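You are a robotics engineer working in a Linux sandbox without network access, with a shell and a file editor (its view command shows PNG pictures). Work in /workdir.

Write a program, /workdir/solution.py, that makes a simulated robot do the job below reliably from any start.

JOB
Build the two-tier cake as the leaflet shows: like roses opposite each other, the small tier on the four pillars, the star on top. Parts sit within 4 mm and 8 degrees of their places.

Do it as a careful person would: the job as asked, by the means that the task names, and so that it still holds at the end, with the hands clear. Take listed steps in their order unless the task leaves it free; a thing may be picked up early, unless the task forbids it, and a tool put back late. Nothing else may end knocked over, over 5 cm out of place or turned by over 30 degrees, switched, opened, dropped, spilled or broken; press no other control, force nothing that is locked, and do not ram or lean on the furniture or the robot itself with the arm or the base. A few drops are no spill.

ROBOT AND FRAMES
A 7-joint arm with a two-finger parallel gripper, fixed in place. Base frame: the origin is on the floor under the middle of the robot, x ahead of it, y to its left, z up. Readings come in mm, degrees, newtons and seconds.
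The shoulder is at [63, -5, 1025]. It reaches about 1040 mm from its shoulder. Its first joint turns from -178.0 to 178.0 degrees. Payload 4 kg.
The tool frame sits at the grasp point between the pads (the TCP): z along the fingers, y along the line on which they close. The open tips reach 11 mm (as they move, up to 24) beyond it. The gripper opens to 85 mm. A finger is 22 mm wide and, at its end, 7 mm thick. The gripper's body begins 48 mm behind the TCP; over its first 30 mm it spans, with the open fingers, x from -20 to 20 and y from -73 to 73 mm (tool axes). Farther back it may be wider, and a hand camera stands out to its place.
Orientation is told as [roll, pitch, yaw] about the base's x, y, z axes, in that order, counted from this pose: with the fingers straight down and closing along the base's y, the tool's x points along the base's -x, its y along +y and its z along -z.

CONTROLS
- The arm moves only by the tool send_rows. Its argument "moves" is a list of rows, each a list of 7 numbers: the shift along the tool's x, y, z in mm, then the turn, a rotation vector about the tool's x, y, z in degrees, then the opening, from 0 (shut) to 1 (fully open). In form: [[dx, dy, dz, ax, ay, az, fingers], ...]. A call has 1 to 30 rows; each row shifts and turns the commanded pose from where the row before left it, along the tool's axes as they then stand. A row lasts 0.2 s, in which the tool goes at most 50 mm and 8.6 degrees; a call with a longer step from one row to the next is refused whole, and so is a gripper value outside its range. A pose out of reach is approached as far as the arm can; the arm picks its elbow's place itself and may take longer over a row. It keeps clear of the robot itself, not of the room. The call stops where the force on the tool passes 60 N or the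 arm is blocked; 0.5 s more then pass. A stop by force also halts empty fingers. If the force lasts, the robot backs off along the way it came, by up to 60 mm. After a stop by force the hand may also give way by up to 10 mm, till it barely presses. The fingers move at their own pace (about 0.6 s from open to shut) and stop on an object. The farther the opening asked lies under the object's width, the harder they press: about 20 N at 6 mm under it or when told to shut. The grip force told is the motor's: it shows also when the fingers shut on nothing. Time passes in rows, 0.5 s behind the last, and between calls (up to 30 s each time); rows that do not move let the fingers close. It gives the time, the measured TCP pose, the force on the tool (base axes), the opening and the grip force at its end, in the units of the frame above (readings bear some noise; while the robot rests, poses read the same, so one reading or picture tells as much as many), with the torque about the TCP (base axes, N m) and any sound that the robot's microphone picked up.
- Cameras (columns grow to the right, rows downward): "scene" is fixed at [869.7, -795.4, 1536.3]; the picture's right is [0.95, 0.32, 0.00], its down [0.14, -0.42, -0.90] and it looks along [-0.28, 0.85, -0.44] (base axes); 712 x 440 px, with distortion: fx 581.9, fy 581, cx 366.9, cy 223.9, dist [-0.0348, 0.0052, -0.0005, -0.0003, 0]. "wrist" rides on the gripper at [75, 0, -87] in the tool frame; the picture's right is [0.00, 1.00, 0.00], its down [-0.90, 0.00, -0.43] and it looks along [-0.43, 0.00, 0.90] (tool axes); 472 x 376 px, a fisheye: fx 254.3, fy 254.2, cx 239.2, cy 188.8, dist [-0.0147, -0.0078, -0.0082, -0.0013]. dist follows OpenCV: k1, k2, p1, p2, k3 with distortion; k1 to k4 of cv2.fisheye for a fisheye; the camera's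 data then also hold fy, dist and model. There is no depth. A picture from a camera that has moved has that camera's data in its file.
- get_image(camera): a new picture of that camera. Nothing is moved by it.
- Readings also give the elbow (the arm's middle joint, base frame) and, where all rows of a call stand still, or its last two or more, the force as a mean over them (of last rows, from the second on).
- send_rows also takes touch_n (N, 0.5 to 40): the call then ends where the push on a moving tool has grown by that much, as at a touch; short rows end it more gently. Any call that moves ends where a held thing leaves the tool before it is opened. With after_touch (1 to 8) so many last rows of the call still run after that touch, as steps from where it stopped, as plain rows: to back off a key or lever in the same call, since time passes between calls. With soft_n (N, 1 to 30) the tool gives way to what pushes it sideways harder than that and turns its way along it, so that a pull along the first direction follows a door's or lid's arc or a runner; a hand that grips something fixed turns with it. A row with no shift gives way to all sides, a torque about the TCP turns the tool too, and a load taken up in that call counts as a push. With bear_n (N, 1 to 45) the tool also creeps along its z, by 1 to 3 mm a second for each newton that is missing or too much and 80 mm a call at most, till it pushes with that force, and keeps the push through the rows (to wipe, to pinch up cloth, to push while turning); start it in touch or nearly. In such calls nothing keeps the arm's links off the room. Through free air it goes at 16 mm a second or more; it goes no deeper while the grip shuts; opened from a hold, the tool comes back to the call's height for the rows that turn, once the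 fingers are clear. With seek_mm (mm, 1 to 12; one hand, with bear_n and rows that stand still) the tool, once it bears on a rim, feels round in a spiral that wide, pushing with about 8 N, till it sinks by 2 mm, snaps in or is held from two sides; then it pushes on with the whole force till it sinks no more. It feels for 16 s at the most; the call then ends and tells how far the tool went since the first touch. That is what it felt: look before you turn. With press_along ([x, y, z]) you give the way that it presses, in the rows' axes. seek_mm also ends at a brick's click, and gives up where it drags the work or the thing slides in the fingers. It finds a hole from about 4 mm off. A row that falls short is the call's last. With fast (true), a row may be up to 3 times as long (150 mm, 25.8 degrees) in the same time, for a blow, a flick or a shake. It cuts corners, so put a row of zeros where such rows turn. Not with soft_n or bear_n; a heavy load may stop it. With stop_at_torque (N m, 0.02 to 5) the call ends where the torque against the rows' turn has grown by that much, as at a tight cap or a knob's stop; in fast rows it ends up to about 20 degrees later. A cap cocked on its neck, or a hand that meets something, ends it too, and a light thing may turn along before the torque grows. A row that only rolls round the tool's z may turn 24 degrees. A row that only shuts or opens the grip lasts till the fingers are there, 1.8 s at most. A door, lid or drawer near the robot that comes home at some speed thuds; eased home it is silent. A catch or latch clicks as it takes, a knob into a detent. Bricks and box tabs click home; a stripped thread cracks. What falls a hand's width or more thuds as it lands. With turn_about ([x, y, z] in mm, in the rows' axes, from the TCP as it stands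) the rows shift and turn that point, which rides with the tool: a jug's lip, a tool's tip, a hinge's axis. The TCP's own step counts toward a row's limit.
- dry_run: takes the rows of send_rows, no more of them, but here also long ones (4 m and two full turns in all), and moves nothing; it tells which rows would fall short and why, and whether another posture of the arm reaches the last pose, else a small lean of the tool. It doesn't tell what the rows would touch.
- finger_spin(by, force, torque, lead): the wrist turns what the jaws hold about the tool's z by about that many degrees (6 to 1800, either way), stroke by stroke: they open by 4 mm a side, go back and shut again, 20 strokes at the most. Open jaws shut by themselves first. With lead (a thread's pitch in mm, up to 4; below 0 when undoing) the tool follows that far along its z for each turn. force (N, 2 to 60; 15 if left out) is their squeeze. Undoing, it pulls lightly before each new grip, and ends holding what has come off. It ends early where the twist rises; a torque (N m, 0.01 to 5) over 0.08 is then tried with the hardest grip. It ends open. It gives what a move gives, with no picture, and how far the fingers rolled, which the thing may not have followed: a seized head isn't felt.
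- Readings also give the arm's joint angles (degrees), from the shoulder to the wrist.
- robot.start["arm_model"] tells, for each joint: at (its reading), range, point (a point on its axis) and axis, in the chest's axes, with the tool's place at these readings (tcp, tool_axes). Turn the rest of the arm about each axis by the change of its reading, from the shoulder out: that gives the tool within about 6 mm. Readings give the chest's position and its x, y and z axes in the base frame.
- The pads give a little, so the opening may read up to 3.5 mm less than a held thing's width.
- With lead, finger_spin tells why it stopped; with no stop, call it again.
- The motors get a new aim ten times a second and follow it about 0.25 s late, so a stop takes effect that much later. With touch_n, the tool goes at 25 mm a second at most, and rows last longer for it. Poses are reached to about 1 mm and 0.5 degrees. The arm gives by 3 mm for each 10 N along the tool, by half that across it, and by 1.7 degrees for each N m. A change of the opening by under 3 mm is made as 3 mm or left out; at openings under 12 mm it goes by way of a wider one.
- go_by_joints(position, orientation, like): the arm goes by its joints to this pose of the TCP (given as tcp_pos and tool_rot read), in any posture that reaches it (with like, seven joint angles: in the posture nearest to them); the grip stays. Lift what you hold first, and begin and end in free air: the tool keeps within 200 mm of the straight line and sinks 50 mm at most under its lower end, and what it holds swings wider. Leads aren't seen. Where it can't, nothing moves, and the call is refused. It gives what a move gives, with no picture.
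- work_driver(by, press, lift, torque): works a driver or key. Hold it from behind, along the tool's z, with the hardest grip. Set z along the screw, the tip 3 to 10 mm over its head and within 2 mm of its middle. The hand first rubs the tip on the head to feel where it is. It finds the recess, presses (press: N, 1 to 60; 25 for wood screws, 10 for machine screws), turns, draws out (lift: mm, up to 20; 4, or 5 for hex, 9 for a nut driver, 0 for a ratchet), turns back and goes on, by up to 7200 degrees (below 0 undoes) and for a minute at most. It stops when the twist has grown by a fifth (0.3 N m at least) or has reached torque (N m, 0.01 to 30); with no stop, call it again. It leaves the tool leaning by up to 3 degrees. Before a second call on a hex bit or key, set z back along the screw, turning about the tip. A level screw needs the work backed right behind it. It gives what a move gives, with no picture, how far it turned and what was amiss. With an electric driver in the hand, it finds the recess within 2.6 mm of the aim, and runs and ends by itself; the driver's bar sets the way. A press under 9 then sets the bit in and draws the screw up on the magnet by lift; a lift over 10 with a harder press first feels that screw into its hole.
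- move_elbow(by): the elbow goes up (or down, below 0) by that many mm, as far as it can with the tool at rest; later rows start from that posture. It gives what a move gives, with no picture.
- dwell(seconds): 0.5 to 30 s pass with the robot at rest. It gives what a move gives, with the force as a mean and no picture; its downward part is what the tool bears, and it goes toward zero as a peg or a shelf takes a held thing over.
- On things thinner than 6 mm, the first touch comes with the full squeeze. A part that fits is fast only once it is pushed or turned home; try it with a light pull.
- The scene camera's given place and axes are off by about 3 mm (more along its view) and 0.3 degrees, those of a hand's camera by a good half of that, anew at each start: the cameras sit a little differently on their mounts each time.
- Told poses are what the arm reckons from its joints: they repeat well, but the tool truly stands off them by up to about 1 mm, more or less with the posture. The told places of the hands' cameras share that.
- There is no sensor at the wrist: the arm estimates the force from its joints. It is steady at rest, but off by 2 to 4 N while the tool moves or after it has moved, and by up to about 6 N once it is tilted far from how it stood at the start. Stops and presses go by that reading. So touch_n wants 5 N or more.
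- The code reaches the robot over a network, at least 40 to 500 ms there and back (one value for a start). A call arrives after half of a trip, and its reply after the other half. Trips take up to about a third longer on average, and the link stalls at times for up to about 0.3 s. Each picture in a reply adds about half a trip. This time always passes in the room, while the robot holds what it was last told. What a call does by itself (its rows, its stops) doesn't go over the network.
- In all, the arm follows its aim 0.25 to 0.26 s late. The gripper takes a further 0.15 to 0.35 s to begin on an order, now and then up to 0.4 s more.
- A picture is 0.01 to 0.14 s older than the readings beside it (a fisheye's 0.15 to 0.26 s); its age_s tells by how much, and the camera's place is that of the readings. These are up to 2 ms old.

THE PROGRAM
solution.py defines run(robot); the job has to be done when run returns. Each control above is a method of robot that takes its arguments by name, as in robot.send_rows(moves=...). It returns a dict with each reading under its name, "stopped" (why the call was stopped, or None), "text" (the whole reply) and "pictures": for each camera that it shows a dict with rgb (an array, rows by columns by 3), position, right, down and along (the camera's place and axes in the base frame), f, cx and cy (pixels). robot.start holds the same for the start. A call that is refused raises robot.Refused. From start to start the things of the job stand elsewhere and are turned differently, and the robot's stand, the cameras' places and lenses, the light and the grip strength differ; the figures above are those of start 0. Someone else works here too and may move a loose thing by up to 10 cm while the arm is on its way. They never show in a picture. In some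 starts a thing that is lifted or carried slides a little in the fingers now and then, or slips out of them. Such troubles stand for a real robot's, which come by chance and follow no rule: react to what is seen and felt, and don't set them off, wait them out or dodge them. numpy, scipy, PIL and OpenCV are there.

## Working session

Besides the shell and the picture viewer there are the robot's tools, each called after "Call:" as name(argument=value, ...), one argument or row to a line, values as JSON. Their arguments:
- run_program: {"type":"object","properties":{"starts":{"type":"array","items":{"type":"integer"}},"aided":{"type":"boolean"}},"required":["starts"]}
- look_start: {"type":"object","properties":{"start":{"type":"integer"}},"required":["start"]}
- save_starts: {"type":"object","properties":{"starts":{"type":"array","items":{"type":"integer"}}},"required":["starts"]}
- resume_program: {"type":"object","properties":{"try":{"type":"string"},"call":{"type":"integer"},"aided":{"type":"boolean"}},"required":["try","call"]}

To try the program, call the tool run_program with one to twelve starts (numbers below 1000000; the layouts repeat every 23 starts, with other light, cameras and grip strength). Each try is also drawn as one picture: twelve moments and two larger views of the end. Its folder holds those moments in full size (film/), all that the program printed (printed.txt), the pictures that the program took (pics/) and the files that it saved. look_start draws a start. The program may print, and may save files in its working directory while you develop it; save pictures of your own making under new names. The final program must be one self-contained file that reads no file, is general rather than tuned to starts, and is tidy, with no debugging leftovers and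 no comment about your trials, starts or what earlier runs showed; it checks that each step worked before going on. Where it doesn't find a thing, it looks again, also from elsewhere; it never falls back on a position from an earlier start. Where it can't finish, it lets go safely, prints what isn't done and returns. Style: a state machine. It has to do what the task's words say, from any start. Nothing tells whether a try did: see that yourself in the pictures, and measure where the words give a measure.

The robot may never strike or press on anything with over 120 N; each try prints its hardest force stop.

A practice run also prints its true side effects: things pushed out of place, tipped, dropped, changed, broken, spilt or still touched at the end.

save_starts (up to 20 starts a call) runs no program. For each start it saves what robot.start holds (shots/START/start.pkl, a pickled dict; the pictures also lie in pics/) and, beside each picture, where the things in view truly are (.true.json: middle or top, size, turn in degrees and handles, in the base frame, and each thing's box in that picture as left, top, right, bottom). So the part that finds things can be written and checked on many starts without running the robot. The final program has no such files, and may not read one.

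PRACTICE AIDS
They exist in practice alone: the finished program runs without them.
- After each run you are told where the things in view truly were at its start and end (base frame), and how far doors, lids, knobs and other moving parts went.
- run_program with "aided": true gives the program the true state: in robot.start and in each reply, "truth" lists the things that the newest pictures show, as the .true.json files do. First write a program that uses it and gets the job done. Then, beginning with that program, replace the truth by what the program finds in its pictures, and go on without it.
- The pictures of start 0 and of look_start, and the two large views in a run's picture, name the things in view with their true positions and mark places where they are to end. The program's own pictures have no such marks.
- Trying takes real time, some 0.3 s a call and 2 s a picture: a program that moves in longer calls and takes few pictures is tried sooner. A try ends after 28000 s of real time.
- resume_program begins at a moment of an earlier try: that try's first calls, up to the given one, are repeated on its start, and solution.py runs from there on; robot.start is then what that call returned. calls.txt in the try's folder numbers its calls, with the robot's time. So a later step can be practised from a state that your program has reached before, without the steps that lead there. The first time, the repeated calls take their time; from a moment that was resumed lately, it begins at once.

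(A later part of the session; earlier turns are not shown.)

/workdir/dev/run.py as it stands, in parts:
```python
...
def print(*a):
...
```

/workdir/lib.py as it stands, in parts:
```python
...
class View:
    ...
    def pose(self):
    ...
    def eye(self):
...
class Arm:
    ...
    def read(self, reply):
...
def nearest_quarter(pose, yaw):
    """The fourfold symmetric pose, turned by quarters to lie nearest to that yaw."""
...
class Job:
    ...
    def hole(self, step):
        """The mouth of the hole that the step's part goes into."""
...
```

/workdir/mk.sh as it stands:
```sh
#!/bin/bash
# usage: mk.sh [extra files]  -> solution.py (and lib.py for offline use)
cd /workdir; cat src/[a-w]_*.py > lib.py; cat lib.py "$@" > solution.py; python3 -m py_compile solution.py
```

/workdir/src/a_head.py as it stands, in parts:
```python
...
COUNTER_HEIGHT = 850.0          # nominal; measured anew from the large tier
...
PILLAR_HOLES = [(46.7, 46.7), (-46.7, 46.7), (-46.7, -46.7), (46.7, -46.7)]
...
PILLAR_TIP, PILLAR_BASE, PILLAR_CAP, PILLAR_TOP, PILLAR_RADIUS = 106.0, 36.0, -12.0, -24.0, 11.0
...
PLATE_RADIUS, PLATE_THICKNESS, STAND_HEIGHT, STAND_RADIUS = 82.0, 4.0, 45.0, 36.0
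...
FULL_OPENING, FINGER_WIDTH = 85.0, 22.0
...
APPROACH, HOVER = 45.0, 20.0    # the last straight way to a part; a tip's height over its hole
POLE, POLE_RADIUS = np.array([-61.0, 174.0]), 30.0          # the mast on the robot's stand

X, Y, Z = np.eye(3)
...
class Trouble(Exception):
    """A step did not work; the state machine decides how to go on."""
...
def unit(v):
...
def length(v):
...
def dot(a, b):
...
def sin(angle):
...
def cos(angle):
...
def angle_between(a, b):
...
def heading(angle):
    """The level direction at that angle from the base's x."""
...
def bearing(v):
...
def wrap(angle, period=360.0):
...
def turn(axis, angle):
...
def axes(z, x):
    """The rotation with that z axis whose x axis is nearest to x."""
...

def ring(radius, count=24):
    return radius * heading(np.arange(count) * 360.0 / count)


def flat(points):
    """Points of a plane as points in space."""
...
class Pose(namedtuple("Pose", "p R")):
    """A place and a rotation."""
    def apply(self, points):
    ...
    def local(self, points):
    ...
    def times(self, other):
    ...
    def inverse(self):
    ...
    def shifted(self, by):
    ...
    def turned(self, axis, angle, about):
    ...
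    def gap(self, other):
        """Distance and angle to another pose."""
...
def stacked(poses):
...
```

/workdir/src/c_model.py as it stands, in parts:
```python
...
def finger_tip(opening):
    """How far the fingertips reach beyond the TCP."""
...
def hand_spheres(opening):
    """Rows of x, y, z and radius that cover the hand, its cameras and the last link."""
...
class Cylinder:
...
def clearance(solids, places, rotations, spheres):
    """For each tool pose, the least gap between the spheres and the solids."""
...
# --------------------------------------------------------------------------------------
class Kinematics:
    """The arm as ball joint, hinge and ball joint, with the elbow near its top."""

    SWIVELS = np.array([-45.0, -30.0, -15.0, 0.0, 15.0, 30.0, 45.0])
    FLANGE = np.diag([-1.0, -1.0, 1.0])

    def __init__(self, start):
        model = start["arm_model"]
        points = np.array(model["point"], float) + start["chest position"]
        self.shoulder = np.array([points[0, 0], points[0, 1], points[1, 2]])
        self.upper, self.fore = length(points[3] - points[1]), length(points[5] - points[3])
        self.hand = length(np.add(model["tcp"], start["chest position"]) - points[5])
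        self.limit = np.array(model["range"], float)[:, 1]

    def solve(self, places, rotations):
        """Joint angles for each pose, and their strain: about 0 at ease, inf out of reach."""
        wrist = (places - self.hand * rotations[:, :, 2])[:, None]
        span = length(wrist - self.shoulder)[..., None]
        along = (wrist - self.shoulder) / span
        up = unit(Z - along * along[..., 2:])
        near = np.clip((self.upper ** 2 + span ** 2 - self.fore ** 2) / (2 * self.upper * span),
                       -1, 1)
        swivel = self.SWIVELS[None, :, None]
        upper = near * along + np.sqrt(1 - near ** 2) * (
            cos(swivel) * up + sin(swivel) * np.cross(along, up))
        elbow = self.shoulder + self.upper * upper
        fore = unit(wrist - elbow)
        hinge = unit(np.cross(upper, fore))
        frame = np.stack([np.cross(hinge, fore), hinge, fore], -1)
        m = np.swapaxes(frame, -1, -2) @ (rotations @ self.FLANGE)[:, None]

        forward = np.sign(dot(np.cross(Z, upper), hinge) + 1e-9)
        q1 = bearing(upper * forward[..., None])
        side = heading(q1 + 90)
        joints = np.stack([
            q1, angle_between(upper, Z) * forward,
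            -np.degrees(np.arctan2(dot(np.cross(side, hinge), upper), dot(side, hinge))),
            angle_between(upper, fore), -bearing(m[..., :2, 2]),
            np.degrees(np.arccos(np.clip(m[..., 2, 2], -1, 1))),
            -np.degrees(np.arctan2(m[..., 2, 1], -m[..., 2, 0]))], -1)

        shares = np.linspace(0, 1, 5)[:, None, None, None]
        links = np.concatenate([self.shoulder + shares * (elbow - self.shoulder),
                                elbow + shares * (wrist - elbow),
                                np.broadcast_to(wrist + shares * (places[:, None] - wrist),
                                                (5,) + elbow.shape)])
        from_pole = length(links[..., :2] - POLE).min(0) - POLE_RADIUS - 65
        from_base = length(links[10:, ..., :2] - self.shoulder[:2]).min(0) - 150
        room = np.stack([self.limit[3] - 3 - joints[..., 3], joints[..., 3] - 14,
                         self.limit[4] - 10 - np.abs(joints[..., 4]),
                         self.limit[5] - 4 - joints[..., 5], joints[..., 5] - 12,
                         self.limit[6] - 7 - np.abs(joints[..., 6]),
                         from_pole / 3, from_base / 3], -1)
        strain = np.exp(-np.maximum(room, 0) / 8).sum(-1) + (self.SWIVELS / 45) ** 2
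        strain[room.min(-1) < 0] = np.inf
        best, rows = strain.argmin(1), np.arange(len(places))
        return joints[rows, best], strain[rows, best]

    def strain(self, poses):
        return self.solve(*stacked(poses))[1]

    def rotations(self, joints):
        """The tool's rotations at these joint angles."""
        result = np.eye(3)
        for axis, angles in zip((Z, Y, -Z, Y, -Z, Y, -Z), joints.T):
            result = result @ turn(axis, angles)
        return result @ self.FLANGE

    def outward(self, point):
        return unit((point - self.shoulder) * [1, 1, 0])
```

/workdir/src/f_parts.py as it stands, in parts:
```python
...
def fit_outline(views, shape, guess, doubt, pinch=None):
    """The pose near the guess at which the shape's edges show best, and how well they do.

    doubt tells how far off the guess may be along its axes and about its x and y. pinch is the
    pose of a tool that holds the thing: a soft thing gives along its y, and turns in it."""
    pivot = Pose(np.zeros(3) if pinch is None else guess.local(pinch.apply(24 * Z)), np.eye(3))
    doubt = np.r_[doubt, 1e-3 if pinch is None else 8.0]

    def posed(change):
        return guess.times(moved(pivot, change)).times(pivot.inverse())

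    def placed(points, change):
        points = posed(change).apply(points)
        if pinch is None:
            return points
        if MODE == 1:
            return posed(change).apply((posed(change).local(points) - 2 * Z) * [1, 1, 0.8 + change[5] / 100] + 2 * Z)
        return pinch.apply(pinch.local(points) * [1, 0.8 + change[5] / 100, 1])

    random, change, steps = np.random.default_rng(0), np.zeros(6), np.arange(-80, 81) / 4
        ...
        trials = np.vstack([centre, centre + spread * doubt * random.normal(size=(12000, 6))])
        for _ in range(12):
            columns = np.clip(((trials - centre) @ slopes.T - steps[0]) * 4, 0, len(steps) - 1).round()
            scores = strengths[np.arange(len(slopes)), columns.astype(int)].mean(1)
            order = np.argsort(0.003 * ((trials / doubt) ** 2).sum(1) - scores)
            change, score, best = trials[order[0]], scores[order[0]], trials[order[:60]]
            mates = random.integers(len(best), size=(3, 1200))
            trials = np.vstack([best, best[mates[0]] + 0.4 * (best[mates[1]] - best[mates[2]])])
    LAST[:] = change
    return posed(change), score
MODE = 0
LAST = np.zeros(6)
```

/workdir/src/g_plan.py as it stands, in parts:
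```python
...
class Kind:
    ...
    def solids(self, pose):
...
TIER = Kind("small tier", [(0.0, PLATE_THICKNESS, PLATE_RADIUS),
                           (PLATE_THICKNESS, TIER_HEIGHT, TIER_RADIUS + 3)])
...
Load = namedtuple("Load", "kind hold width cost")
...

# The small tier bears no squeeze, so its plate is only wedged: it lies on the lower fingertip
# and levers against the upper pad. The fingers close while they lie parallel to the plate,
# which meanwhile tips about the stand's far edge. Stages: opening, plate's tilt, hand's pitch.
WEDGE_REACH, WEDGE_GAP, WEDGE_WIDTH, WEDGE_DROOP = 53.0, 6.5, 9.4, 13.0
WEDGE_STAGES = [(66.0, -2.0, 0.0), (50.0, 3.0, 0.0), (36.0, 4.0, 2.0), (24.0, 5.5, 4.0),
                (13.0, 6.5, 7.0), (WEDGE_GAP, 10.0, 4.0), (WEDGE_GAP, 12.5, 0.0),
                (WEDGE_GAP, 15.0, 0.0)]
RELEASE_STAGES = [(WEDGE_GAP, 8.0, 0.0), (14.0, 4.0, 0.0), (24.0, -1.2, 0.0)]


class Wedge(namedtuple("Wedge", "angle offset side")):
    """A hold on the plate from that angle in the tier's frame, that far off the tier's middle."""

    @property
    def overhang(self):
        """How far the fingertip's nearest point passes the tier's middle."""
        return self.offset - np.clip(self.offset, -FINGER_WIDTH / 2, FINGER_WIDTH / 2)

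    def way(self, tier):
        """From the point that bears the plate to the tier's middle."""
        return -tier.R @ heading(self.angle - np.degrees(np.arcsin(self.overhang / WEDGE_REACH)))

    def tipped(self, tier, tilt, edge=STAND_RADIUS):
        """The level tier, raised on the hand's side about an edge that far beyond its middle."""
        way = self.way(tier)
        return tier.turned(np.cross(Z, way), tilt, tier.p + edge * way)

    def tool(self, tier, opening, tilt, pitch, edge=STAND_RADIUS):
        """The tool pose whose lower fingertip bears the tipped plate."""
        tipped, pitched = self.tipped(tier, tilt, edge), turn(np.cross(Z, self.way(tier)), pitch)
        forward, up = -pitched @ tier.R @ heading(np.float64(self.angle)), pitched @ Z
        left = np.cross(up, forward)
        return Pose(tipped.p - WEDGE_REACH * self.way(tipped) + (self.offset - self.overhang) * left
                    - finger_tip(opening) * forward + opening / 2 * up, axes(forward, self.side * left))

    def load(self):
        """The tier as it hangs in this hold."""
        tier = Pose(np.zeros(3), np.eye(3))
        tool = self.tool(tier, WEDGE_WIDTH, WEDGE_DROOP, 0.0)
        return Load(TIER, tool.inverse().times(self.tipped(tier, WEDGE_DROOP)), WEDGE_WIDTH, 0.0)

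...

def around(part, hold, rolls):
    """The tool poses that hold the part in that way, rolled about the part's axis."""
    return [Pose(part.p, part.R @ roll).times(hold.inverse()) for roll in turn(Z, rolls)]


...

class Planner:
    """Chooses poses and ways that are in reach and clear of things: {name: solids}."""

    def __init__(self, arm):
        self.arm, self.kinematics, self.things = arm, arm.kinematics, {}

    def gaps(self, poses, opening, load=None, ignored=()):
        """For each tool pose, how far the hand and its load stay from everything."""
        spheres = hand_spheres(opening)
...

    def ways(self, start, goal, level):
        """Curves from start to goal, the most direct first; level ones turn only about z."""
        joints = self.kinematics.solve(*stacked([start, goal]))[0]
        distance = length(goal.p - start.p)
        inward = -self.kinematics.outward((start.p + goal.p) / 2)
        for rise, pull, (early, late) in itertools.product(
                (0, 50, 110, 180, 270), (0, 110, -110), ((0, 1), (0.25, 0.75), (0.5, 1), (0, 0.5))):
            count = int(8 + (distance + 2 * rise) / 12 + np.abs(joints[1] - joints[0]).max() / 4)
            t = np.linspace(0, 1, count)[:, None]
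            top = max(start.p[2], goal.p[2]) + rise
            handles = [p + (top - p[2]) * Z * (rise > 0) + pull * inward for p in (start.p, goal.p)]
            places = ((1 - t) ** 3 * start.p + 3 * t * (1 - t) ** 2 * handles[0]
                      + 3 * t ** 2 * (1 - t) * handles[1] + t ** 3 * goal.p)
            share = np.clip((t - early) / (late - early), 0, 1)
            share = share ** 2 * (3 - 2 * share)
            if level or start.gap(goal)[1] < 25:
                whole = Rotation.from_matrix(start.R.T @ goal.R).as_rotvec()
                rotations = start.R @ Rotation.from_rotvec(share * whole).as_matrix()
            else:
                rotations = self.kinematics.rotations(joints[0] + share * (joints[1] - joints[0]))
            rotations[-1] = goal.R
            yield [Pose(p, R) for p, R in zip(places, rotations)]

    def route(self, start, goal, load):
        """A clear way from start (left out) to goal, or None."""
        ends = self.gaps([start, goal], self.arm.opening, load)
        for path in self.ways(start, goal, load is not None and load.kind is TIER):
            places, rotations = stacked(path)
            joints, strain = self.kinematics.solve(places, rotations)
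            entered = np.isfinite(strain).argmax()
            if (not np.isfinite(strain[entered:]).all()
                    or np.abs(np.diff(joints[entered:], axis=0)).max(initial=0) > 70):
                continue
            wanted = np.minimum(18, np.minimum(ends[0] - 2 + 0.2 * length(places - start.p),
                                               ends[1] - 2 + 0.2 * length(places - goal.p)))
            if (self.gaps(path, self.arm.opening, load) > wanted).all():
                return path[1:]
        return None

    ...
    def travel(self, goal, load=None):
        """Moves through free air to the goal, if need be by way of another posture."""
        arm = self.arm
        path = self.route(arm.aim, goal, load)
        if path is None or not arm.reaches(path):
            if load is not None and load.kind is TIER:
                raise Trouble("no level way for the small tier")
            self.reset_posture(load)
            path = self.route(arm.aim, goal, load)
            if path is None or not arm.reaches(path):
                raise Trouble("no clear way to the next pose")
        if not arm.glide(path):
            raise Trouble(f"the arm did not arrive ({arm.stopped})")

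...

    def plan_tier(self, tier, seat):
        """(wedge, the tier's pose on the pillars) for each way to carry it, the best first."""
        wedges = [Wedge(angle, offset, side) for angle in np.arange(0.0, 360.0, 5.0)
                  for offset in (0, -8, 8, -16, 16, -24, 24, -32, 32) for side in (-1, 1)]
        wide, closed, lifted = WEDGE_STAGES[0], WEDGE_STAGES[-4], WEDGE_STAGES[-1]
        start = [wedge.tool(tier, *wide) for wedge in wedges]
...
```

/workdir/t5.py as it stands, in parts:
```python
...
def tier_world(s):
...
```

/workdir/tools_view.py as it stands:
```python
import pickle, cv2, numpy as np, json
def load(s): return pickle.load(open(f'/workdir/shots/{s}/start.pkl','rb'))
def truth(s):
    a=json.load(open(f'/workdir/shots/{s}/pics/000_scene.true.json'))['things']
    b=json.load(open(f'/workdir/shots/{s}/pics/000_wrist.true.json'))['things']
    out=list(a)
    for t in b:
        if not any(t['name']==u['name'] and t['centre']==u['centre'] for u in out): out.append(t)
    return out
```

View /workdir/runs/030_start11/film.png

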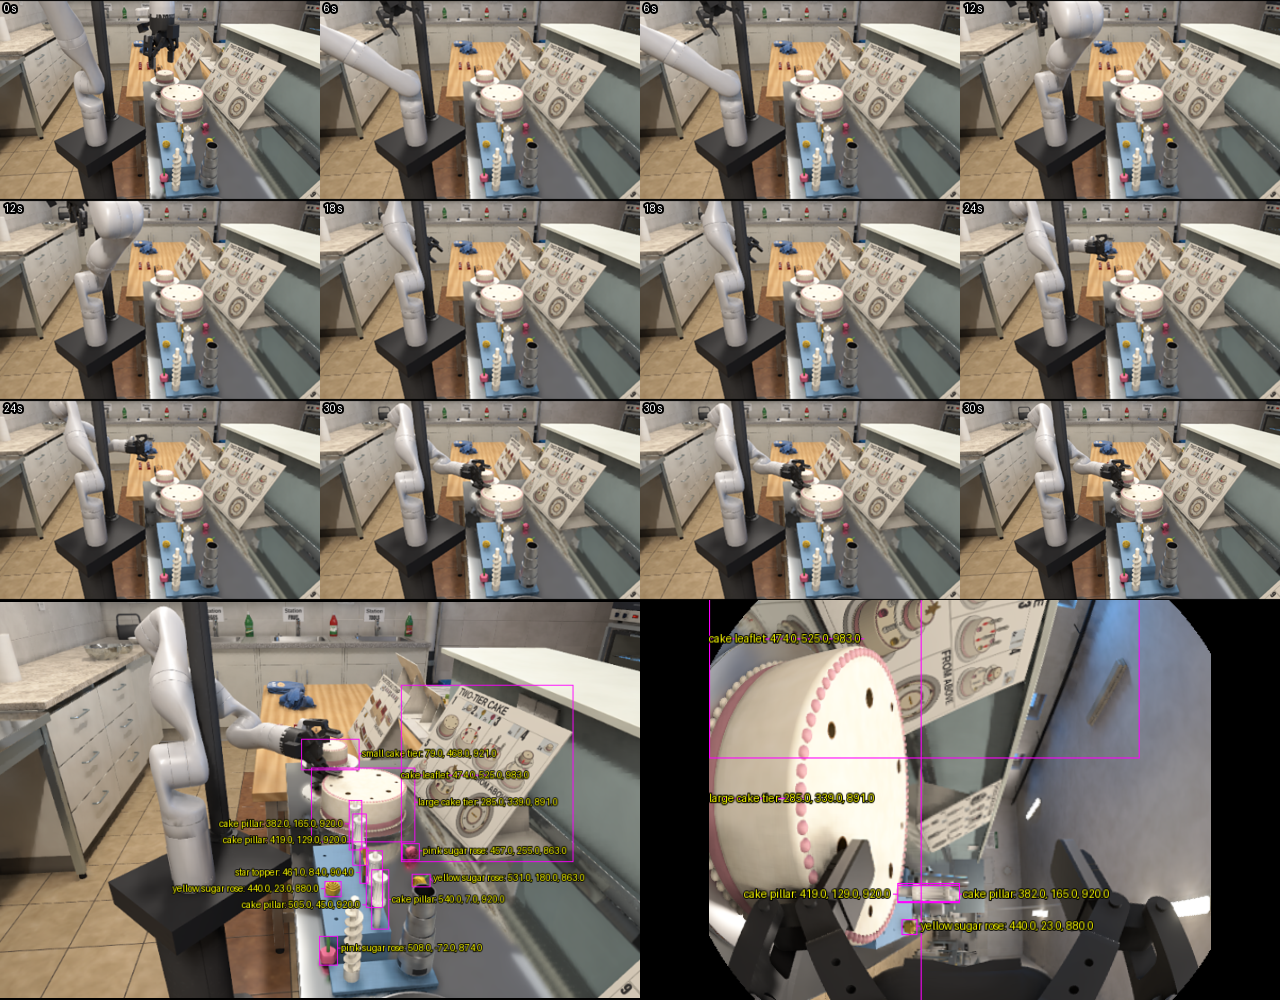

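```bash
cd /workdir && python3 - <<'E'
import re
s=open('src/f_parts.py').read()
s=s.replace('''        if MODE == 1:
            return posed(change).apply((posed(change).local(points) - 2 * Z) * [1, 1, 0.8 + change[5] / 100] + 2 * Z)
        return pinch.apply(pinch.local(points) * [1, 0.8 + change[5] / 100, 1])
''','''        across = pinch.R[:, 1] * np.sign(pinch.R[2, 1])
        across = unit(across + posed(change).axis)
        return points - (0.19 + change[5] / 100) * np.outer((points - pinch.p) @ across, across)
''').replace('''    LAST[:] = change
''','').replace('''MODE = 0
LAST = np.zeros(6)
''','').replace("1e-3 if pinch is None else 8.0","1e-3 if pinch is None else 4.0")
open('src/f_parts.py','w').write(s)

s=open('src/c_model.py').read()
a=s.index('class Kinematics')
s=s[:a]+'''class Kinematics:
    """The arm as ball joint, hinge and ball joint, passing in front of the mast or behind it.

    The elbow swivels up to that far from its top; the joints keep spare degrees from their ends."""

    FLANGE = np.diag([-1.0, -1.0, 1.0])

    def __init__(self, start, swivel=45.0, spare=4.0, behind=False):
        model = start["arm_model"]
        points = np.array(model["point"], float) + start["chest position"]
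        self.shoulder = np.array([points[0, 0], points[0, 1], points[1, 2]])
        self.upper, self.fore = length(points[3] - points[1]), length(points[5] - points[3])
        self.hand = length(np.add(model["tcp"], start["chest position"]) - points[5])
        self.limit = np.array(model["range"], float)[:, 1] - [0, 0, 0, 0, 6, 0, 3]
        self.swivels = np.arange(-swivel, swivel + 1, 15.0 if spare else 6.0)
        self.spare, self.behind = spare, behind

    def postures(self, places, rotations):
        """For each pose and swivel: the joint angles, and the room left at each of the limits."""
        wrist = (places - self.hand * rotations[:, :, 2])[:, None]
        span = length(wrist - self.shoulder)[..., None]
        along = (wrist - self.shoulder) / span
        up = unit(Z - along * along[..., 2:])
        near = np.clip((self.upper ** 2 + span ** 2 - self.fore ** 2) / (2 * self.upper * span),
                       -1, 1)
        swivel = self.swivels[None, :, None]
        upper = near * along + np.sqrt(1 - near ** 2) * (
            cos(swivel) * up + sin(swivel) * np.cross(along, up))
        elbow = self.shoulder + self.upper * upper
        fore = unit(wrist - elbow)
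        hinge = unit(np.cross(upper, fore))
        frame = np.stack([np.cross(hinge, fore), hinge, fore], -1)
        m = np.swapaxes(frame, -1, -2) @ (rotations @ self.FLANGE)[:, None]

        forward = np.where(self.behind | (dot(np.cross(Z, upper), hinge) > -1e-9), 1, -1)
        q1 = bearing(upper * forward[..., None])
        side = heading(q1 + 90)
        joints = np.stack([
            q1, angle_between(upper, Z) * forward,
            -np.degrees(np.arctan2(dot(np.cross(side, hinge), upper), dot(side, hinge))),
            angle_between(upper, fore), -bearing(m[..., :2, 2]),
            np.degrees(np.arccos(np.clip(m[..., 2, 2], -1, 1))),
            -np.degrees(np.arctan2(m[..., 2, 1], -m[..., 2, 0]))], -1)

        chain = np.array(np.broadcast_arrays(
            self.shoulder, elbow, wrist, wrist + 0.6 * (places[:, None] - wrist)))[..., :2]
        winding = wrap(np.diff(bearing(chain - MAST), axis=0)).sum(0)
        from_mast = to_segment(MAST, chain[:-1], chain[1:]).min(0) - MAST_RADIUS - LINK_RADIUS
        from_base = to_segment(self.shoulder[:2], chain[2], chain[3]) - 2 * LINK_RADIUS
        from_mast = np.where((winding < -60) == self.behind, from_mast, -150 - from_mast)
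        if self.behind:
            joints[..., 0] %= 360
        return joints, np.concatenate([self.limit - np.abs(joints), np.stack([
            joints[..., 3] - 10, joints[..., 5] - 8, from_mast / 3, from_base / 3], -1)], -1) - self.spare

    def solve(self, places, rotations):
        """Joint angles for each pose, and their strain: about 0 at ease, inf out of reach."""
        joints, room = self.postures(places, rotations)
        strain = np.exp(-np.maximum(room, 0) / 8).sum(-1) + (self.swivels / 45) ** 2
        strain[room.min(-1) < 0] = np.inf
        best, rows = strain.argmin(1), np.arange(len(places))
        return joints[rows, best], strain[rows, best]

    def strain(self, poses):
        return self.solve(*stacked(poses))[1]

    def margins(self, places, rotations):
        """For each pose, the room left at the nearest limit; below 0 it is out of reach."""
        return self.postures(places, rotations)[1].min(-1).max(-1)

    def tools(self, joints):
        """The tool's places and rotations at these joint angles."""
        places, rotations = self.shoulder, np.eye(3)
        for axis, angles, link in zip((Z, Y, -Z, Y, -Z, Y, -Z), np.transpose(joints),
                                      (0, self.upper, 0, self.fore, 0, self.hand, 0)):
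            rotations = rotations @ turn(axis, angles)
            places = places + link * rotations[..., 2]
        return places, rotations @ self.FLANGE

    def outward(self, point):
        return unit((point - self.shoulder) * [1, 1, 0])

'''
open('src/c_model.py','w').write(s)

s=open('src/a_head.py').read()
s=s.replace('''POLE, POLE_RADIUS = np.array([-61.0, 174.0]), 30.0          # the mast on the robot's stand
''','''MAST, MAST_RADIUS, LINK_RADIUS = np.array([-61.0, 174.0]), 30.0, 52.0    # on the robot's stand
''')
s=s.replace('''def ring(radius''','''def swing(start, end):
    """The shortest rotation that takes the direction start to end."""
    return turn(np.cross(start, end) + 1e-9 * X, angle_between(start, end))


def to_segment(point, start, end):
    share = np.clip(dot(point - start, end - start) / (dot(end - start, end - start) + 1e-9), 0, 1)
    return length(start + share[..., None] * (end - start) - point)


def ring(radius''').replace("def swing(start, end)","def tilting(start, end)")
open('src/a_head.py','w').write(s)

s=open('src/g_plan.py').read()
a=s.index('# The small tier bears no squeeze'); b=s.index('def around(')
s=s[:a]+'''# The small tier bears no squeeze, so its plate is only wedged: it lies on the lower fingertip
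# and levers against the upper pad. The fingers close while they lie parallel to the plate,
# which meanwhile tips about the stand's far edge. Stages: opening, plate's tilt, hand's pitch.
WEDGE_REACH, WEDGE_GAP, RELEASE_GAP = 53.0, 6.5, 24.0
WEDGE_STAGES = [(66.0, -2.0, 0.0), (50.0, 3.0, 0.0), (36.0, 4.0, 2.0), (24.0, 5.5, 4.0),
                (13.0, 6.5, 7.0), (WEDGE_GAP, 10.0, 4.0), (WEDGE_GAP, 12.5, 0.0),
                (WEDGE_GAP, 15.0, 0.0)]
TIER_LIFT, TIER_HOVER = 22.0, 20.0

# Joint angles by way of which the folded arm passes the mast and reaches out behind it.
ROUND_THE_MAST = [[60, -20, 0, 95, 0, 100, 90], [60, -50, 0, 95, 0, 110, 90],
                  [165, -50, 0, 95, 0, 110, 90], [168, -15, 0, 95, 0, 95, 90],
                  [168, 25, 20, 100, 40, 70, 20], [165, 45, 45, 110, 60, 75, -50]]


class Wedge(namedtuple("Wedge", "angle offset side")):
    """A hold on the plate from that angle in the tier's frame, that far off the tier's middle."""

    @property
    def overhang(self):
        """How far the fingertip's nearest point passes the tier's middle."""
        return self.offset - np.clip(self.offset, -FINGER_WIDTH / 2, FINGER_WIDTH / 2)

    def way(self, tier):
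        """From the point that bears the plate to the tier's middle."""
        return -tier.R @ heading(self.angle - np.degrees(np.arcsin(self.overhang / WEDGE_REACH)))

    def tipped(self, tier, tilt):
        """The level tier, raised on the hand's side about the far edge of its stand."""
        way = self.way(tier)
        return tier.turned(np.cross(Z, way), tilt, tier.p + STAND_RADIUS * way)

    def tool(self, tier, opening, tilt, pitch=0.0):
        """The tool pose whose lower fingertip bears the tipped plate."""
        tipped, pitched = self.tipped(tier, tilt), turn(np.cross(Z, self.way(tier)), pitch)
        forward, up = -pitched @ tier.R @ heading(np.float64(self.angle)), pitched @ Z
        left = np.cross(up, forward)
        return Pose(tipped.p - WEDGE_REACH * self.way(tipped) + (self.offset - self.overhang) * left
                    - finger_tip(opening) * forward + opening / 2 * up, axes(forward, self.side * left))

    def load(self):
        """The tier as it is likely to hang in this hold."""
        tier, droop = Pose(np.zeros(3), np.eye(3)), np.interp(abs(self.offset), [12, 45], [14, 7.5])
        tool = self.tool(tier, WEDGE_GAP + 2, droop)
        return Load(TIER, tool.inverse().times(self.tipped(tier, droop)), WEDGE_GAP + 2, 0.0)


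# A way to carry the small tier: its seat is its pose on the pillars, lead_in and lead_out are
# the ends of the fingers' level ways to and from the plate, in the tool frame.
Carry = namedtuple("Carry", "cost kinematics wedge seat lead_in lead_out")


def perched(seat, axis):
    """The tier tilted to that axis, resting on the pillar whose peg is in its lowest hole."""
    holes, rotation = flat(PILLAR_HOLES) + PLATE_THICKNESS / 2 * Z, tilting(Z, axis) @ seat.R
    low = holes[(holes @ rotation[2]).argmin()]
    return Pose(seat.apply(low) - rotation @ low + PILLAR_RADIUS * length(axis[:2]) * Z, rotation)


def perching_tool(seat, hold, tool):
    """The tool pose, turned from the given one only about z, that perches the held tier."""
    tier = tool.times(hold)
    yaw = seat.yaw - bearing(tilting(tier.axis, Z) @ tier.R[:, 0])
    return perched(seat, turn(Z, yaw) @ tier.axis).times(hold.inverse())


'''+s[b:]
s=s.replace('''    def ways(self, start, goal, level):
        """Curves from start to goal, the most direct first; level ones turn only about z."""''','''    def ways(self, start, goal):
        """Curves from start to goal, the most direct first."""''')
s=s.replace("if level or start.gap(goal)[1] < 25:","if start.gap(goal)[1] < 25:")
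s=s.replace("self.kinematics.rotations(joints[0] + share * (joints[1] - joints[0]))","self.kinematics.tools(joints[0] + share * (joints[1] - joints[0]))[1]")
s=s.replace("self.ways(start, goal, load is not None and load.kind is TIER)","self.ways(start, goal)")
s=s.replace('''            if load is not None and load.kind is TIER:
                raise Trouble("no level way for the small tier")
''','')
s=s.replace('''            wanted = np.minimum(18, np.minimum(ends[0] - 2 + 0.2 * length(places - start.p),
                                               ends[1] - 2 + 0.2 * length(places - goal.p)))
            if (self.gaps(path, self.arm.opening, load) > wanted).all():
''','''            if (self.gaps(path, self.arm.opening, load) > wanted_gaps(places, ends)).all():
''')
s=s.replace('''class Planner:''','''def wanted_gaps(places, ends):
    """How clear of things a way should stay, given the gaps at its two ends."""
    return np.minimum(18, np.minimum(ends[0] - 2 + 0.2 * length(places - places[0]),
                                     ends[1] - 2 + 0.2 * length(places - places[-1])))


class Planner:''')
a=s.index('    def plan_tier(')
s=s[:a]+'''    def level_route(self, kinematics, start, goal, opening, load=None):
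        """The roomiest way that is found for a hand that turns only about z on it, or None."""
        ends = self.gaps([start, goal], opening, load)
        whole = Rotation.from_matrix(start.R.T @ goal.R).as_rotvec()

        def curve(bends, count):
            t = (1 - cos(np.linspace(0, 180, count)))[:, None] / 2
            offsets = np.hstack([4 * t * (1 - t) ** 3, 6 * (t - t * t) ** 2, 4 * t ** 3 * (1 - t)]) @ bends
            places = start.p + t * (goal.p - start.p) + offsets[:, :3]
            rotations = turn(Z, offsets[:, 3]) @ start.R @ Rotation.from_rotvec(t * whole).as_matrix()
            path, margins = list(map(Pose, places, rotations)), kinematics.margins(places, rotations)
            spare = self.gaps(path, opening, load) - wanted_gaps(places, ends)
            cost = (np.mean(np.logaddexp(0, 4 - margins) ** 2) + np.mean(np.logaddexp(0, 2 - spare) ** 2)
                    + length(np.diff(places, axis=0)).sum() / 150 + np.abs(bends[:, 3]).sum() / 100)
            return cost, path[1:] if margins.min() > 0 and spare.min() > 0 else None

        random, spread = np.random.default_rng(0), np.array([60.0, 60.0, 60.0, 12.0])
        best = [(np.inf, np.array([[0, 0, 70.0, 0]] * 3))]
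        for round_ in range(14):
            middle = np.mean([bends for _, bends in best], axis=0)
            trials = [middle] + list(middle + spread * 0.85 ** round_ * random.normal(size=(24, 3, 4)))
            best = sorted(best + [(curve(bends, 24)[0], bends) for bends in trials],
                          key=lambda entry: entry[0])[:4]
            path = curve(best[0][1], 80)[1] if round_ > 3 else None
            if path is not None:
                return path
        return None

    def level_lead(self, kinematics, tool, way, opening, plate):
        """(margin, end in the tool frame) of the best level way from the tool out of the plate."""
        best = (-np.inf, None)
        for angle in (0, -25, 25, -50, 50, -70, 70):
            path = [tool.shifted(-far * turn(Z, angle) @ way) for far in np.arange(5.0, 80.0, 5.0)]
            out = clearance([plate], *stacked(path), hand_spheres(opening)) > 5
            if out.any():
                path = path[:out.argmax() + 1]
                margin = kinematics.margins(*stacked(path + [path[-1].shifted(30 * Z)])).min()
                margin = min(margin, 10) - abs(angle) / 70
                if margin > best[0] and self.gaps(path, opening, ignored=["small tier"]).min() > 1.5:
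                    best = margin, tool.local(path[-1].p)
        return best

    def plan_carries(self, postures, tier, seat):
        """Ways to carry the small tier to its seat, the best first and no two much alike."""
        def room(kinematics, poses, opening):
            margins = kinematics.margins(*stacked(poses))
            alive = np.flatnonzero(margins > 0)
            if len(alive):
                gaps = self.gaps([poses[i] for i in alive], opening, ignored=["small tier"])
                margins[alive] = np.minimum(margins[alive], 1.5 * (gaps - 1))
            return margins

        def column(pose):
            return Cylinder(pose.p, Z, PLATE_RADIUS, -15, 40)

        def price(margin, wedge, kinematics):
            return 8 * np.exp(-margin / 2.5) + (wedge.offset / 30) ** 2 + 0.5 * kinematics.behind

        wedges = [Wedge(angle, offset * sign, side) for angle in np.arange(0.0, 360.0, 3.0)
                  for offset in (3, 11, 19, 27, 36, 45, 53) for sign in (-1, 1) for side in (-1, 1)]
        entries = [wedge.tool(tier, *WEDGE_STAGES[0]) for wedge in wedges]
        seats = [Pose(seat.p, seat.R @ turn(Z, 90.0 * quarter)) for quarter in range(4)]
        drafts = []
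        for kinematics in postures:
            margins = room(kinematics, entries, WEDGE_STAGES[0][0])
            for index, goal in itertools.product(np.flatnonzero(margins > 0.3), seats):
                wedge = wedges[index]
                if abs(wrap(goal.yaw - tier.yaw)) < 100:
                    drafts.append((kinematics, wedge, goal, margins[index], entries[index],
                                   wedge.tool(goal, RELEASE_GAP, -1.2)))
        ranked = []
        for kinematics in postures:
            own = [draft for draft in drafts if draft[0] is kinematics]
            if own:
                margins = room(kinematics, [draft[5] for draft in own], RELEASE_GAP)
                ranked += [(price(min(margin, draft[3]), draft[1], kinematics), min(margin, draft[3]), draft)
                           for margin, draft in zip(margins, own) if margin > 0.3]
        carries = []
        for _, margin, (kinematics, wedge, goal, _, entry, end) in sorted(ranked, key=lambda x: x[0])[:40]:
            lead_in = self.level_lead(kinematics, entry, wedge.way(tier), WEDGE_STAGES[0][0], column(tier))
            lead_out = self.level_lead(kinematics, end, end.axis, RELEASE_GAP, column(goal))
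            held = [wedge.tool(tier, *stage) for stage in WEDGE_STAGES[4:]]
            held += [held[-1].shifted(TIER_LIFT * Z), end.shifted(50 * Z)]
            margin = min(margin, lead_in[0] + 1, lead_out[0] + 1, room(kinematics, held, 13.0).min() + 0.5)
            if margin > 0.5:
                carries.append(Carry(price(margin, wedge, kinematics), kinematics, wedge, goal,
                                     lead_in[1], lead_out[1]))
        return sorted(carries, key=lambda carry: carry.cost)

    def gate(self, kinematics, tool):
        """(pose, joint angles) high above the tool pose, where the arm may change its posture."""
        poses = [Pose(np.array([tool.p[0] + x, tool.p[1] + y, COUNTER_HEIGHT + z]), tool.R)
                 for x, y, z in itertools.product((0, -70, 70, 140), (0, -70, 70), (310, 370))]
        joints, costs = kinematics.solve(*stacked(poses))
        costs += length(stacked(poses)[0] - tool.p) / 200 + 9 * (self.gaps(poses, FULL_OPENING) < 50)
        return poses[costs.argmin()], joints[costs.argmin()]
'''
open('src/g_plan.py','w').write(s)
E
./mk.sh && cat > t16.py <<'E'
from t5 import *
for s in map(int,sys.argv[1:]) if len(sys.argv)>1 else range(23):
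    P,B,cake,tier=tier_world(s); st=load(s); t0=time.time()
    P.things['stand']=[Cylinder(tier.p,Z,STAND_RADIUS+4,-STAND_HEIGHT,0)]
    C=P.plan_carries([Kinematics(st,90,0,b) for b in (False,True)],tier,cake.shifted(48*Z)); t1=time.time()
    if not C: print(s,'NONE'); continue
    c=C[0]; K=c.kinematics; w=c.wedge; e=w.tool(tier,*WEDGE_STAGES[0]); out=Pose(e.apply(c.lead_in),e.R); g,q=P.gate(K,out)
    r1=P.level_route(K,g,out,66)
    up=w.tool(tier,*WEDGE_STAGES[-1]).shifted(TIER_LIFT*Z); L=w.load(); hv=perching_tool(c.seat,L.hold,up).shifted(TIER_HOVER*Z)
    del P.things['small tier']; r2=P.level_route(K,up,hv,L.width,L)
    end=w.tool(c.seat,RELEASE_GAP,-1.2); P.things['small tier']=TIER.solids(c.seat); r3=P.level_route(K,Pose(end.apply(c.lead_out),end.R),g,24)
    m=lambda r:'None' if r is None else '%.1f'%K.margins(*stacked(r)).min()
    print('%2d n%d cost %.1f %s %d/%d s%d turn %d in'%(s,len(C),c.cost,'BEH' if K.behind else 'fro',*w,wrap(c.seat.yaw-tier.yaw)),c.lead_in.round(),'out',c.lead_out.round(),m(r1),m(r2),m(r3),q.round().astype(int),'t %.0f %.0f'%(t1-t0,time.time()-t1),flush=True)
E
(python3 t16.py 0 1 2 3 4 5 6 7 8 9 10 11 > o1.txt 2>&1 & python3 t16.py 12 13 14 15 16 17 18 19 20 21 22 > o2.txt 2>&1; wait); cat o1.txt o2.txt
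```

```text
 0 n37 cost 1.9 fro 258/3 s1 turn -86 in [  0.   0. -35.] out [-61.   0. -22.] 2.8 4.5 6.7 [ 81  23 -14 121 116  78 -55] t 5 5
 1 n40 cost 2.7 BEH 240/-11 s-1 turn 0 in [  0.   0. -35.] out [ -0.   0. -35.] 10.6 7.9 10.3 [156  46  42  88  56  90 150] t 3 5
 2 n28 cost 2.5 fro 321/-19 s1 turn -5 in [ -5.   0. -35.] out [ -0.   0. -35.] 5.0 4.6 20.8 [  42   23    0  121 -120   70 -121] t 4 6
 3 n40 cost 2.7 BEH 240/-11 s-1 turn -4 in [ -0.   0. -35.] out [  0.   0. -35.] 12.4 3.6 5.9 [156  39  38  99  60  90 143] t 3 5
 4 n36 cost 2.2 fro 330/-11 s1 turn -2 in [-17.   0. -36.] out [  0.   0. -35.] 10.9 7.3 26.8 [ -10   25  -14  118  -77   93 -128] t 3 6
 5 n40 cost 3.4 BEH 225/-27 s-1 turn 6 in [ 11.   0. -33.] out [  0.   0. -40.] 9.5 5.2 9.2 [153  43  44  94  51  96 147] t 3 5
 6 n36 cost 1.9 fro 258/3 s1 turn -86 in [  0.   0. -35.] out [-61.   0. -22.] 2.9 4.5 5.4 [ 81  23 -14 121 116  78 -55] t 4 6
 7 n9 cost 5.0 BEH 219/19 s1 turn 7 in [  5.   0. -35.] out [  0.   0. -35.] 4.6 1.1 6.8 [151  48  50  88  46  97 -28] t 2 5
 8 n23 cost 6.0 fro 336/53 s1 turn 0 in [  2.   0. -45.] out [  0.   0. -45.] 4.8 2.9 20.9 [   0   22  -15  124  -81   89 -125] t 3 6
 9 n32 cost 2.1 fro 336/-3 s1 turn -6 in [ -0.   0. -35.] out [ -0.   0. -35.] 4.6 None 23.4 [  26   22    0  122  -94   87 -126] t 3 11
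10 n38 cost 2.1 fro 336/-3 s1 turn -89 in [ -0.   0. -35.] out [ -0.   0. -35.] 6.0 4.1 8.3 [  51   21    0  124 -116   73 -121] t 3 6
11 n40 cost 3.0 BEH 231/-19 s-1 turn 2 in [  5.   0. -35.] out [ -0.   0. -35.] 12.0 4.2 4.8 [159  39  39 100  53  99 141] t 3 5
12 n36 cost 2.2 fro 330/-11 s1 turn 1 in [  0.   0. -35.] out [ -0.   0. -35.] 15.9 15.1 20.9 [  18   21    0  124  -93   88 -125] t 4 6
13 n14 cost 5.6 BEH 219/-36 s1 turn 7 in [-17.   0. -31.] out [  0.   0. -40.] 5.4 2.1 4.8 [152  48  50  90  46  97 -28] t 2 5
14 n40 cost 3.0 BEH 231/-19 s-1 turn -3 in [  5.   0. -35.] out [ -0.   0. -35.] 12.0 6.3 9.4 [159  39  39 100  53  99 141] t 3 5
15 n24 cost 4.0 BEH 225/36 s1 turn 13 in [  2.   0. -40.] out [ 31.   0. -26.] 4.9 3.1 8.6 [152  50  48  82  48  97 -25] t 2 5
16 n40 cost 2.2 fro 330/-11 s1 turn 3 in [  0.   0. -35.] out [  0.   0. -35.] 9.8 7.0 25.0 [   0   24  -14  120  -85   87 -127] t 3 5
17 n29 cost 3.3 fro 282/27 s-1 turn 85 in [-55.   0.  -2.] out [ 19.   0. -41.] 4.0 0.3 8.3 [ 84  27 -25 116 129  73 127] t 5 5
18 n35 cost 2.3 fro 327/-11 s1 turn 1 in [  0.   0. -35.] out [  0.   0. -35.] 5.5 4.6 21.2 [  -1   22  -15  124  -88   85 -125] t 3 6
19 n40 cost 3.0 BEH 219/19 s-1 turn 3 in [ 11.   0. -38.] out [ -0.   0. -35.] 7.0 5.7 11.8 [154  47  50  90  46  98 151] t 3 5
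20 n40 cost 3.0 BEH 231/-19 s-1 turn 3 in [  5.   0. -35.] out [  0.   0. -35.] 12.4 10.6 12.4 [155  43  35  89  53 103 146] t 3 5
21 n35 cost 2.1 fro 336/-3 s1 turn -3 in [  0.   0. -35.] out [ -0.   0. -35.] 18.5 19.6 27.1 [   8   25  -14  118  -86   86 -128] t 5 6
22 n36 cost 1.8 fro 255/-3 s-1 turn 77 in [ -0.   0. -35.] out [-17.   0. -36.] 2.7 3.4 5.8 [ 83  25 -14 118 113  80 127] t 4 6
```

```bash
cd /workdir && python3 - <<'E'
s=open('src/g_plan.py').read()
a=s.index('# A way to carry the small tier'); b=s.index('def perched')
s=s[:a]+'''# A way to carry the small tier to its seat, its pose on the pillars. The arm takes its posture at
# the gate (joint angles); the ways lead from there to the plate, on with it, and back from it.
Carry = namedtuple("Carry", "kinematics wedge seat gate way_in way_over way_out")


'''+s[b:]
a=s.index('    def level_lead(')
s=s[:a]+'''    def tolls(self, kinematics, poses, opening):
        """What the tightness of each level pose near the plate costs: inf if it can't be taken."""
        margins = kinematics.margins(*stacked(poses))
        tolls = np.where(margins > 0.5, 7 * np.exp(-np.maximum(margins, 0) / 3), np.inf)
        for ignored, weight in ((["small tier"], 0.0), (["small tier", "counter", "stand"], 4.0)):
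            alive = np.flatnonzero(np.isfinite(tolls))
            if len(alive):
                gaps = self.gaps([poses[i] for i in alive], opening, ignored=ignored)
                tolls[alive] += np.where(gaps > 1.5, weight * np.exp(-np.maximum(gaps, 0) / 3), np.inf)
        return tolls

    def beside_plate(self, kinematics, tool, opening, tier, way):
        """The pose from which the fingers slide level, about along way, to the tool pose."""
        column, best = Cylinder(tier.p, Z, PLATE_RADIUS, -15, 40), (np.inf, None)
        for angle in (0, -25, 25, -50, 50, -70, 70):
            path = [tool.shifted(-far * turn(Z, angle) @ way) for far in np.arange(5.0, 80.0, 5.0)]
            out = clearance([column], *stacked(path), hand_spheres(opening)) > 5
            path = path[:out.argmax() + 1]
            toll = self.tolls(kinematics, path + [path[-1].shifted(30 * Z)], opening).max()
            if out.any() and toll + abs(angle) / 100 < best[0]:
                best = toll + abs(angle) / 100, path[-1]
        return best[1]

    def gate(self, kinematics, tool):
        """The joint angles for a pose high above the tool's, where there is room to spare."""
        poses = [Pose(np.array([tool.p[0] + x, tool.p[1] + y, COUNTER_HEIGHT + z]), tool.R)
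                 for x, y, z in itertools.product((0, -70, 70, 140), (0, -70, 70), (310, 370))]
        joints, costs = kinematics.solve(*stacked(poses))
        costs += length(stacked(poses)[0] - tool.p) / 200 + 9 * (self.gaps(poses, FULL_OPENING) < 50)
        return joints[costs.argmin()]

    def carry(self, kinematics, wedge, tier, seat):
        """The carry with that wedge, or None if one of its ways is not found."""
        wide, load = WEDGE_STAGES[0][0], wedge.load()
        entry, end = wedge.tool(tier, *WEDGE_STAGES[0]), wedge.tool(seat, RELEASE_GAP, -1.2)
        before = self.beside_plate(kinematics, entry, wide, tier, wedge.way(tier))
        after = self.beside_plate(kinematics, end, RELEASE_GAP, seat, end.axis)
        held = [wedge.tool(tier, *stage) for stage in WEDGE_STAGES[4:]]
        lifted = held[-1].shifted(TIER_LIFT * Z)
        hover = perching_tool(seat, load.hold, lifted).shifted(TIER_HOVER * Z)
        if before is None or after is None or np.isinf(self.tolls(kinematics, held + [lifted, hover], 13.0).max()):
            return None
        gate, ways, other = self.gate(kinematics, before), [], Planner(self.arm)
        top = Pose(*kinematics.tools(gate))
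        for standing, start, goal, opening in ((None, lifted, hover, load.width), (tier, top, before, wide),
                                               (seat, after, top, RELEASE_GAP)):
            other.things = {**self.things, "small tier": TIER.solids(standing) if standing else []}
            ways.append(other.level_route(kinematics, start, goal, opening, None if standing else load))
            if ways[-1] is None:
                return None
        return Carry(kinematics, wedge, seat, gate, ways[1], ways[0], [after] + ways[2])

    def carries(self, postures, tier, seat):
        """Yields ways to carry the small tier to its seat, the best first and no two much alike."""
        wedges = [Wedge(angle, offset * sign, side) for angle in np.arange(0.0, 360.0, 3.0)
                  for offset in (3, 11, 19, 27, 36, 45, 53) for sign in (-1, 1) for side in (-1, 1)]
        entries = [wedge.tool(tier, *WEDGE_STAGES[0]) for wedge in wedges]
        seats = [nearest_quarter(seat, tier.yaw + angle) for angle in (0, -90, 90)]
        drafts = []
        for kinematics, goal in itertools.product(postures, seats):
            tolls = self.tolls(kinematics, entries, WEDGE_STAGES[0][0])
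            usable = [wedge for wedge, toll in zip(wedges, tolls) if np.isfinite(toll)]
            if usable:
                ends = [wedge.tool(goal, RELEASE_GAP, -1.2) for wedge in usable]
                costs = (tolls[np.isfinite(tolls)] + self.tolls(kinematics, ends, RELEASE_GAP)
                         + 0.5 * kinematics.behind + abs(wrap(goal.yaw - tier.yaw)) / 120)
                drafts += [(cost + (wedge.offset / 30) ** 2, kinematics, wedge, goal)
                           for cost, wedge in zip(costs, usable) if np.isfinite(cost)]
        tried = []
        for _, kinematics, wedge, goal in sorted(drafts, key=lambda draft: draft[0]):
            mark = np.array([wedge.angle / 5, wedge.offset / 12, wedge.side, kinematics.behind * 2, goal.yaw])
            if all(np.abs(mark - other).max() > 1 for other in tried):
                tried.append(mark)
                carry = self.carry(kinematics, wedge, tier, goal)
                if carry is not None:
                    yield carry
'''
open('src/g_plan.py','w').write(s)
E
./mk.sh && cat > t16.py <<'E'
from t5 import *
for s in map(int,sys.argv[1:]) if len(sys.argv)>1 else range(23):
    P,B,cake,tier=tier_world(s); st=load(s); t0=time.time()
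    P.things['stand']=[Cylinder(tier.p,Z,STAND_RADIUS+4,-STAND_HEIGHT,0)]
    c=next(P.carries([Kinematics(st,90,0,b) for b in (False,True)],tier,cake.shifted(48*Z)),None)
    if not c: print(s,'NONE'); continue
    K=c.kinematics; w=c.wedge; e=w.tool(tier,*WEDGE_STAGES[0]); end=w.tool(c.seat,RELEASE_GAP,-1.2)
    m=lambda r:'%.1f'%K.margins(*stacked(r)).min()
    print('%2d %s %d/%d s%d turn %d in'%(s,'BEH' if K.behind else 'fro',*w,wrap(c.seat.yaw-tier.yaw)),e.local(c.way_in[-1].p).round(),'out',end.local(c.way_out[0].p).round(),m(c.way_in),m(c.way_over),m(c.way_out),'gaps',P.gaps([e],66,ignored=['small tier','counter','stand']),P.gaps([end],24),'t %.0f'%(time.time()-t0),flush=True)
E
(python3 t16.py 0 1 2 3 4 5 6 7 8 9 10 11 > o1.txt 2>&1 & python3 t16.py 12 13 14 15 16 17 18 19 20 21 22 > o2.txt 2>&1; wait); cat o1.txt o2.txt
```

```text
 0 fro 324/-19 s1 turn 4 in [ -5.   0. -35.] out [  0.   0. -35.] 12.4 9.0 27.4 gaps [15.] [7.5] t 11
 1 BEH 237/-19 s1 turn 0 in [ -5.   0. -35.] out [  0.   0. -35.] 11.6 9.4 12.6 gaps [33.] [10.9] t 9
 2 fro 318/-27 s1 turn -5 in [-11.   0. -33.] out [ -0.   0. -40.] 4.0 3.9 18.8 gaps [12.3] [8.5] t 12
 3 BEH 237/-19 s1 turn -4 in [ -5.   0. -35.] out [ -0.   0. -35.] 12.4 7.1 9.7 gaps [33.] [10.9] t 8
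 4 fro 330/-19 s1 turn -2 in [ -5.   0. -35.] out [  0.   0. -35.] 10.7 6.5 26.1 gaps [18.6] [9.9] t 9
 5 BEH 222/-36 s1 turn 6 in [-17.   0. -31.] out [  0.   0. -40.] 10.6 7.8 12.6 gaps [26.3] [10.1] t 8
 6 fro 318/-27 s1 turn 4 in [-11.   0. -33.] out [  0.   0. -40.] 6.2 5.2 22.2 gaps [8.6] [8.5] t 11
 7 fro 342/53 s1 turn 7 in [  2.   0. -45.] out [ 38.   0. -14.] 5.7 5.0 24.1 gaps [20.7] [1.6] t 9
 8 fro 339/53 s1 turn 0 in [ 18.   0. -36.] out [ 17.   0. -36.] 5.4 5.6 21.5 gaps [8.3] [3.3] t 8
 9 BEH 234/-19 s1 turn -6 in [ -5.   0. -35.] out [ -0.   0. -35.] 12.0 3.3 8.9 gaps [29.3] [7.5] t 16
10 fro 330/-11 s1 turn 1 in [-17.   0. -36.] out [ -0.   0. -35.] 4.3 5.0 25.7 gaps [20.4] [6.4] t 10
11 BEH 228/-27 s-1 turn 2 in [ 11.   0. -33.] out [  0.   0. -40.] 12.5 7.6 8.4 gaps [27.1] [8.5] t 9
12 fro 327/-19 s1 turn 1 in [ -5.   0. -35.] out [  0.   0. -35.] 16.4 12.1 31.3 gaps [15.4] [10.9] t 12
13 fro 339/53 s1 turn 7 in [  2.   0. -45.] out [ 17.   0. -36.] 5.2 5.5 25.7 gaps [13.8] [3.3] t 9
14 BEH 228/-27 s1 turn -3 in [-11.   0. -33.] out [ -0.   0. -40.] 12.4 9.4 12.3 gaps [27.1] [8.5] t 8
15 BEH 225/36 s1 turn 13 in [  2.   0. -40.] out [ 15.   0. -32.] 4.9 3.1 6.8 gaps [24.] [10.1] t 8
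16 fro 330/-11 s1 turn 3 in [  0.   0. -35.] out [  0.   0. -35.] 9.8 7.0 25.0 gaps [14.] [6.4] t 9
17 fro 279/11 s-1 turn 85 in [-52.   0. -19.] out [ 42.   0. -35.] 2.6 2.4 6.9 gaps [99.5] [6.1] t 23
18 fro 324/-19 s1 turn 1 in [ -5.   0. -35.] out [  0.   0. -35.] 5.7 4.0 19.7 gaps [5.] [7.5] t 10
19 BEH 222/27 s1 turn 3 in [ 11.   0. -33.] out [  0.   0. -40.] 7.7 9.3 13.2 gaps [24.] [-6.9] t 8
20 BEH 231/-27 s1 turn 3 in [-11.   0. -33.] out [ -0.   0. -40.] 12.5 8.9 11.7 gaps [29.6] [10.5] t 8
21 fro 327/-19 s1 turn -3 in [ -5.   0. -35.] out [ -0.   0. -35.] 16.4 11.1 31.3 gaps [18.4] [10.9] t 11
22 fro 318/-27 s1 turn -13 in [-11.   0. -33.] out [  0.   0. -40.] 6.4 5.5 20.9 gaps [13.9] [8.5] t 11
```

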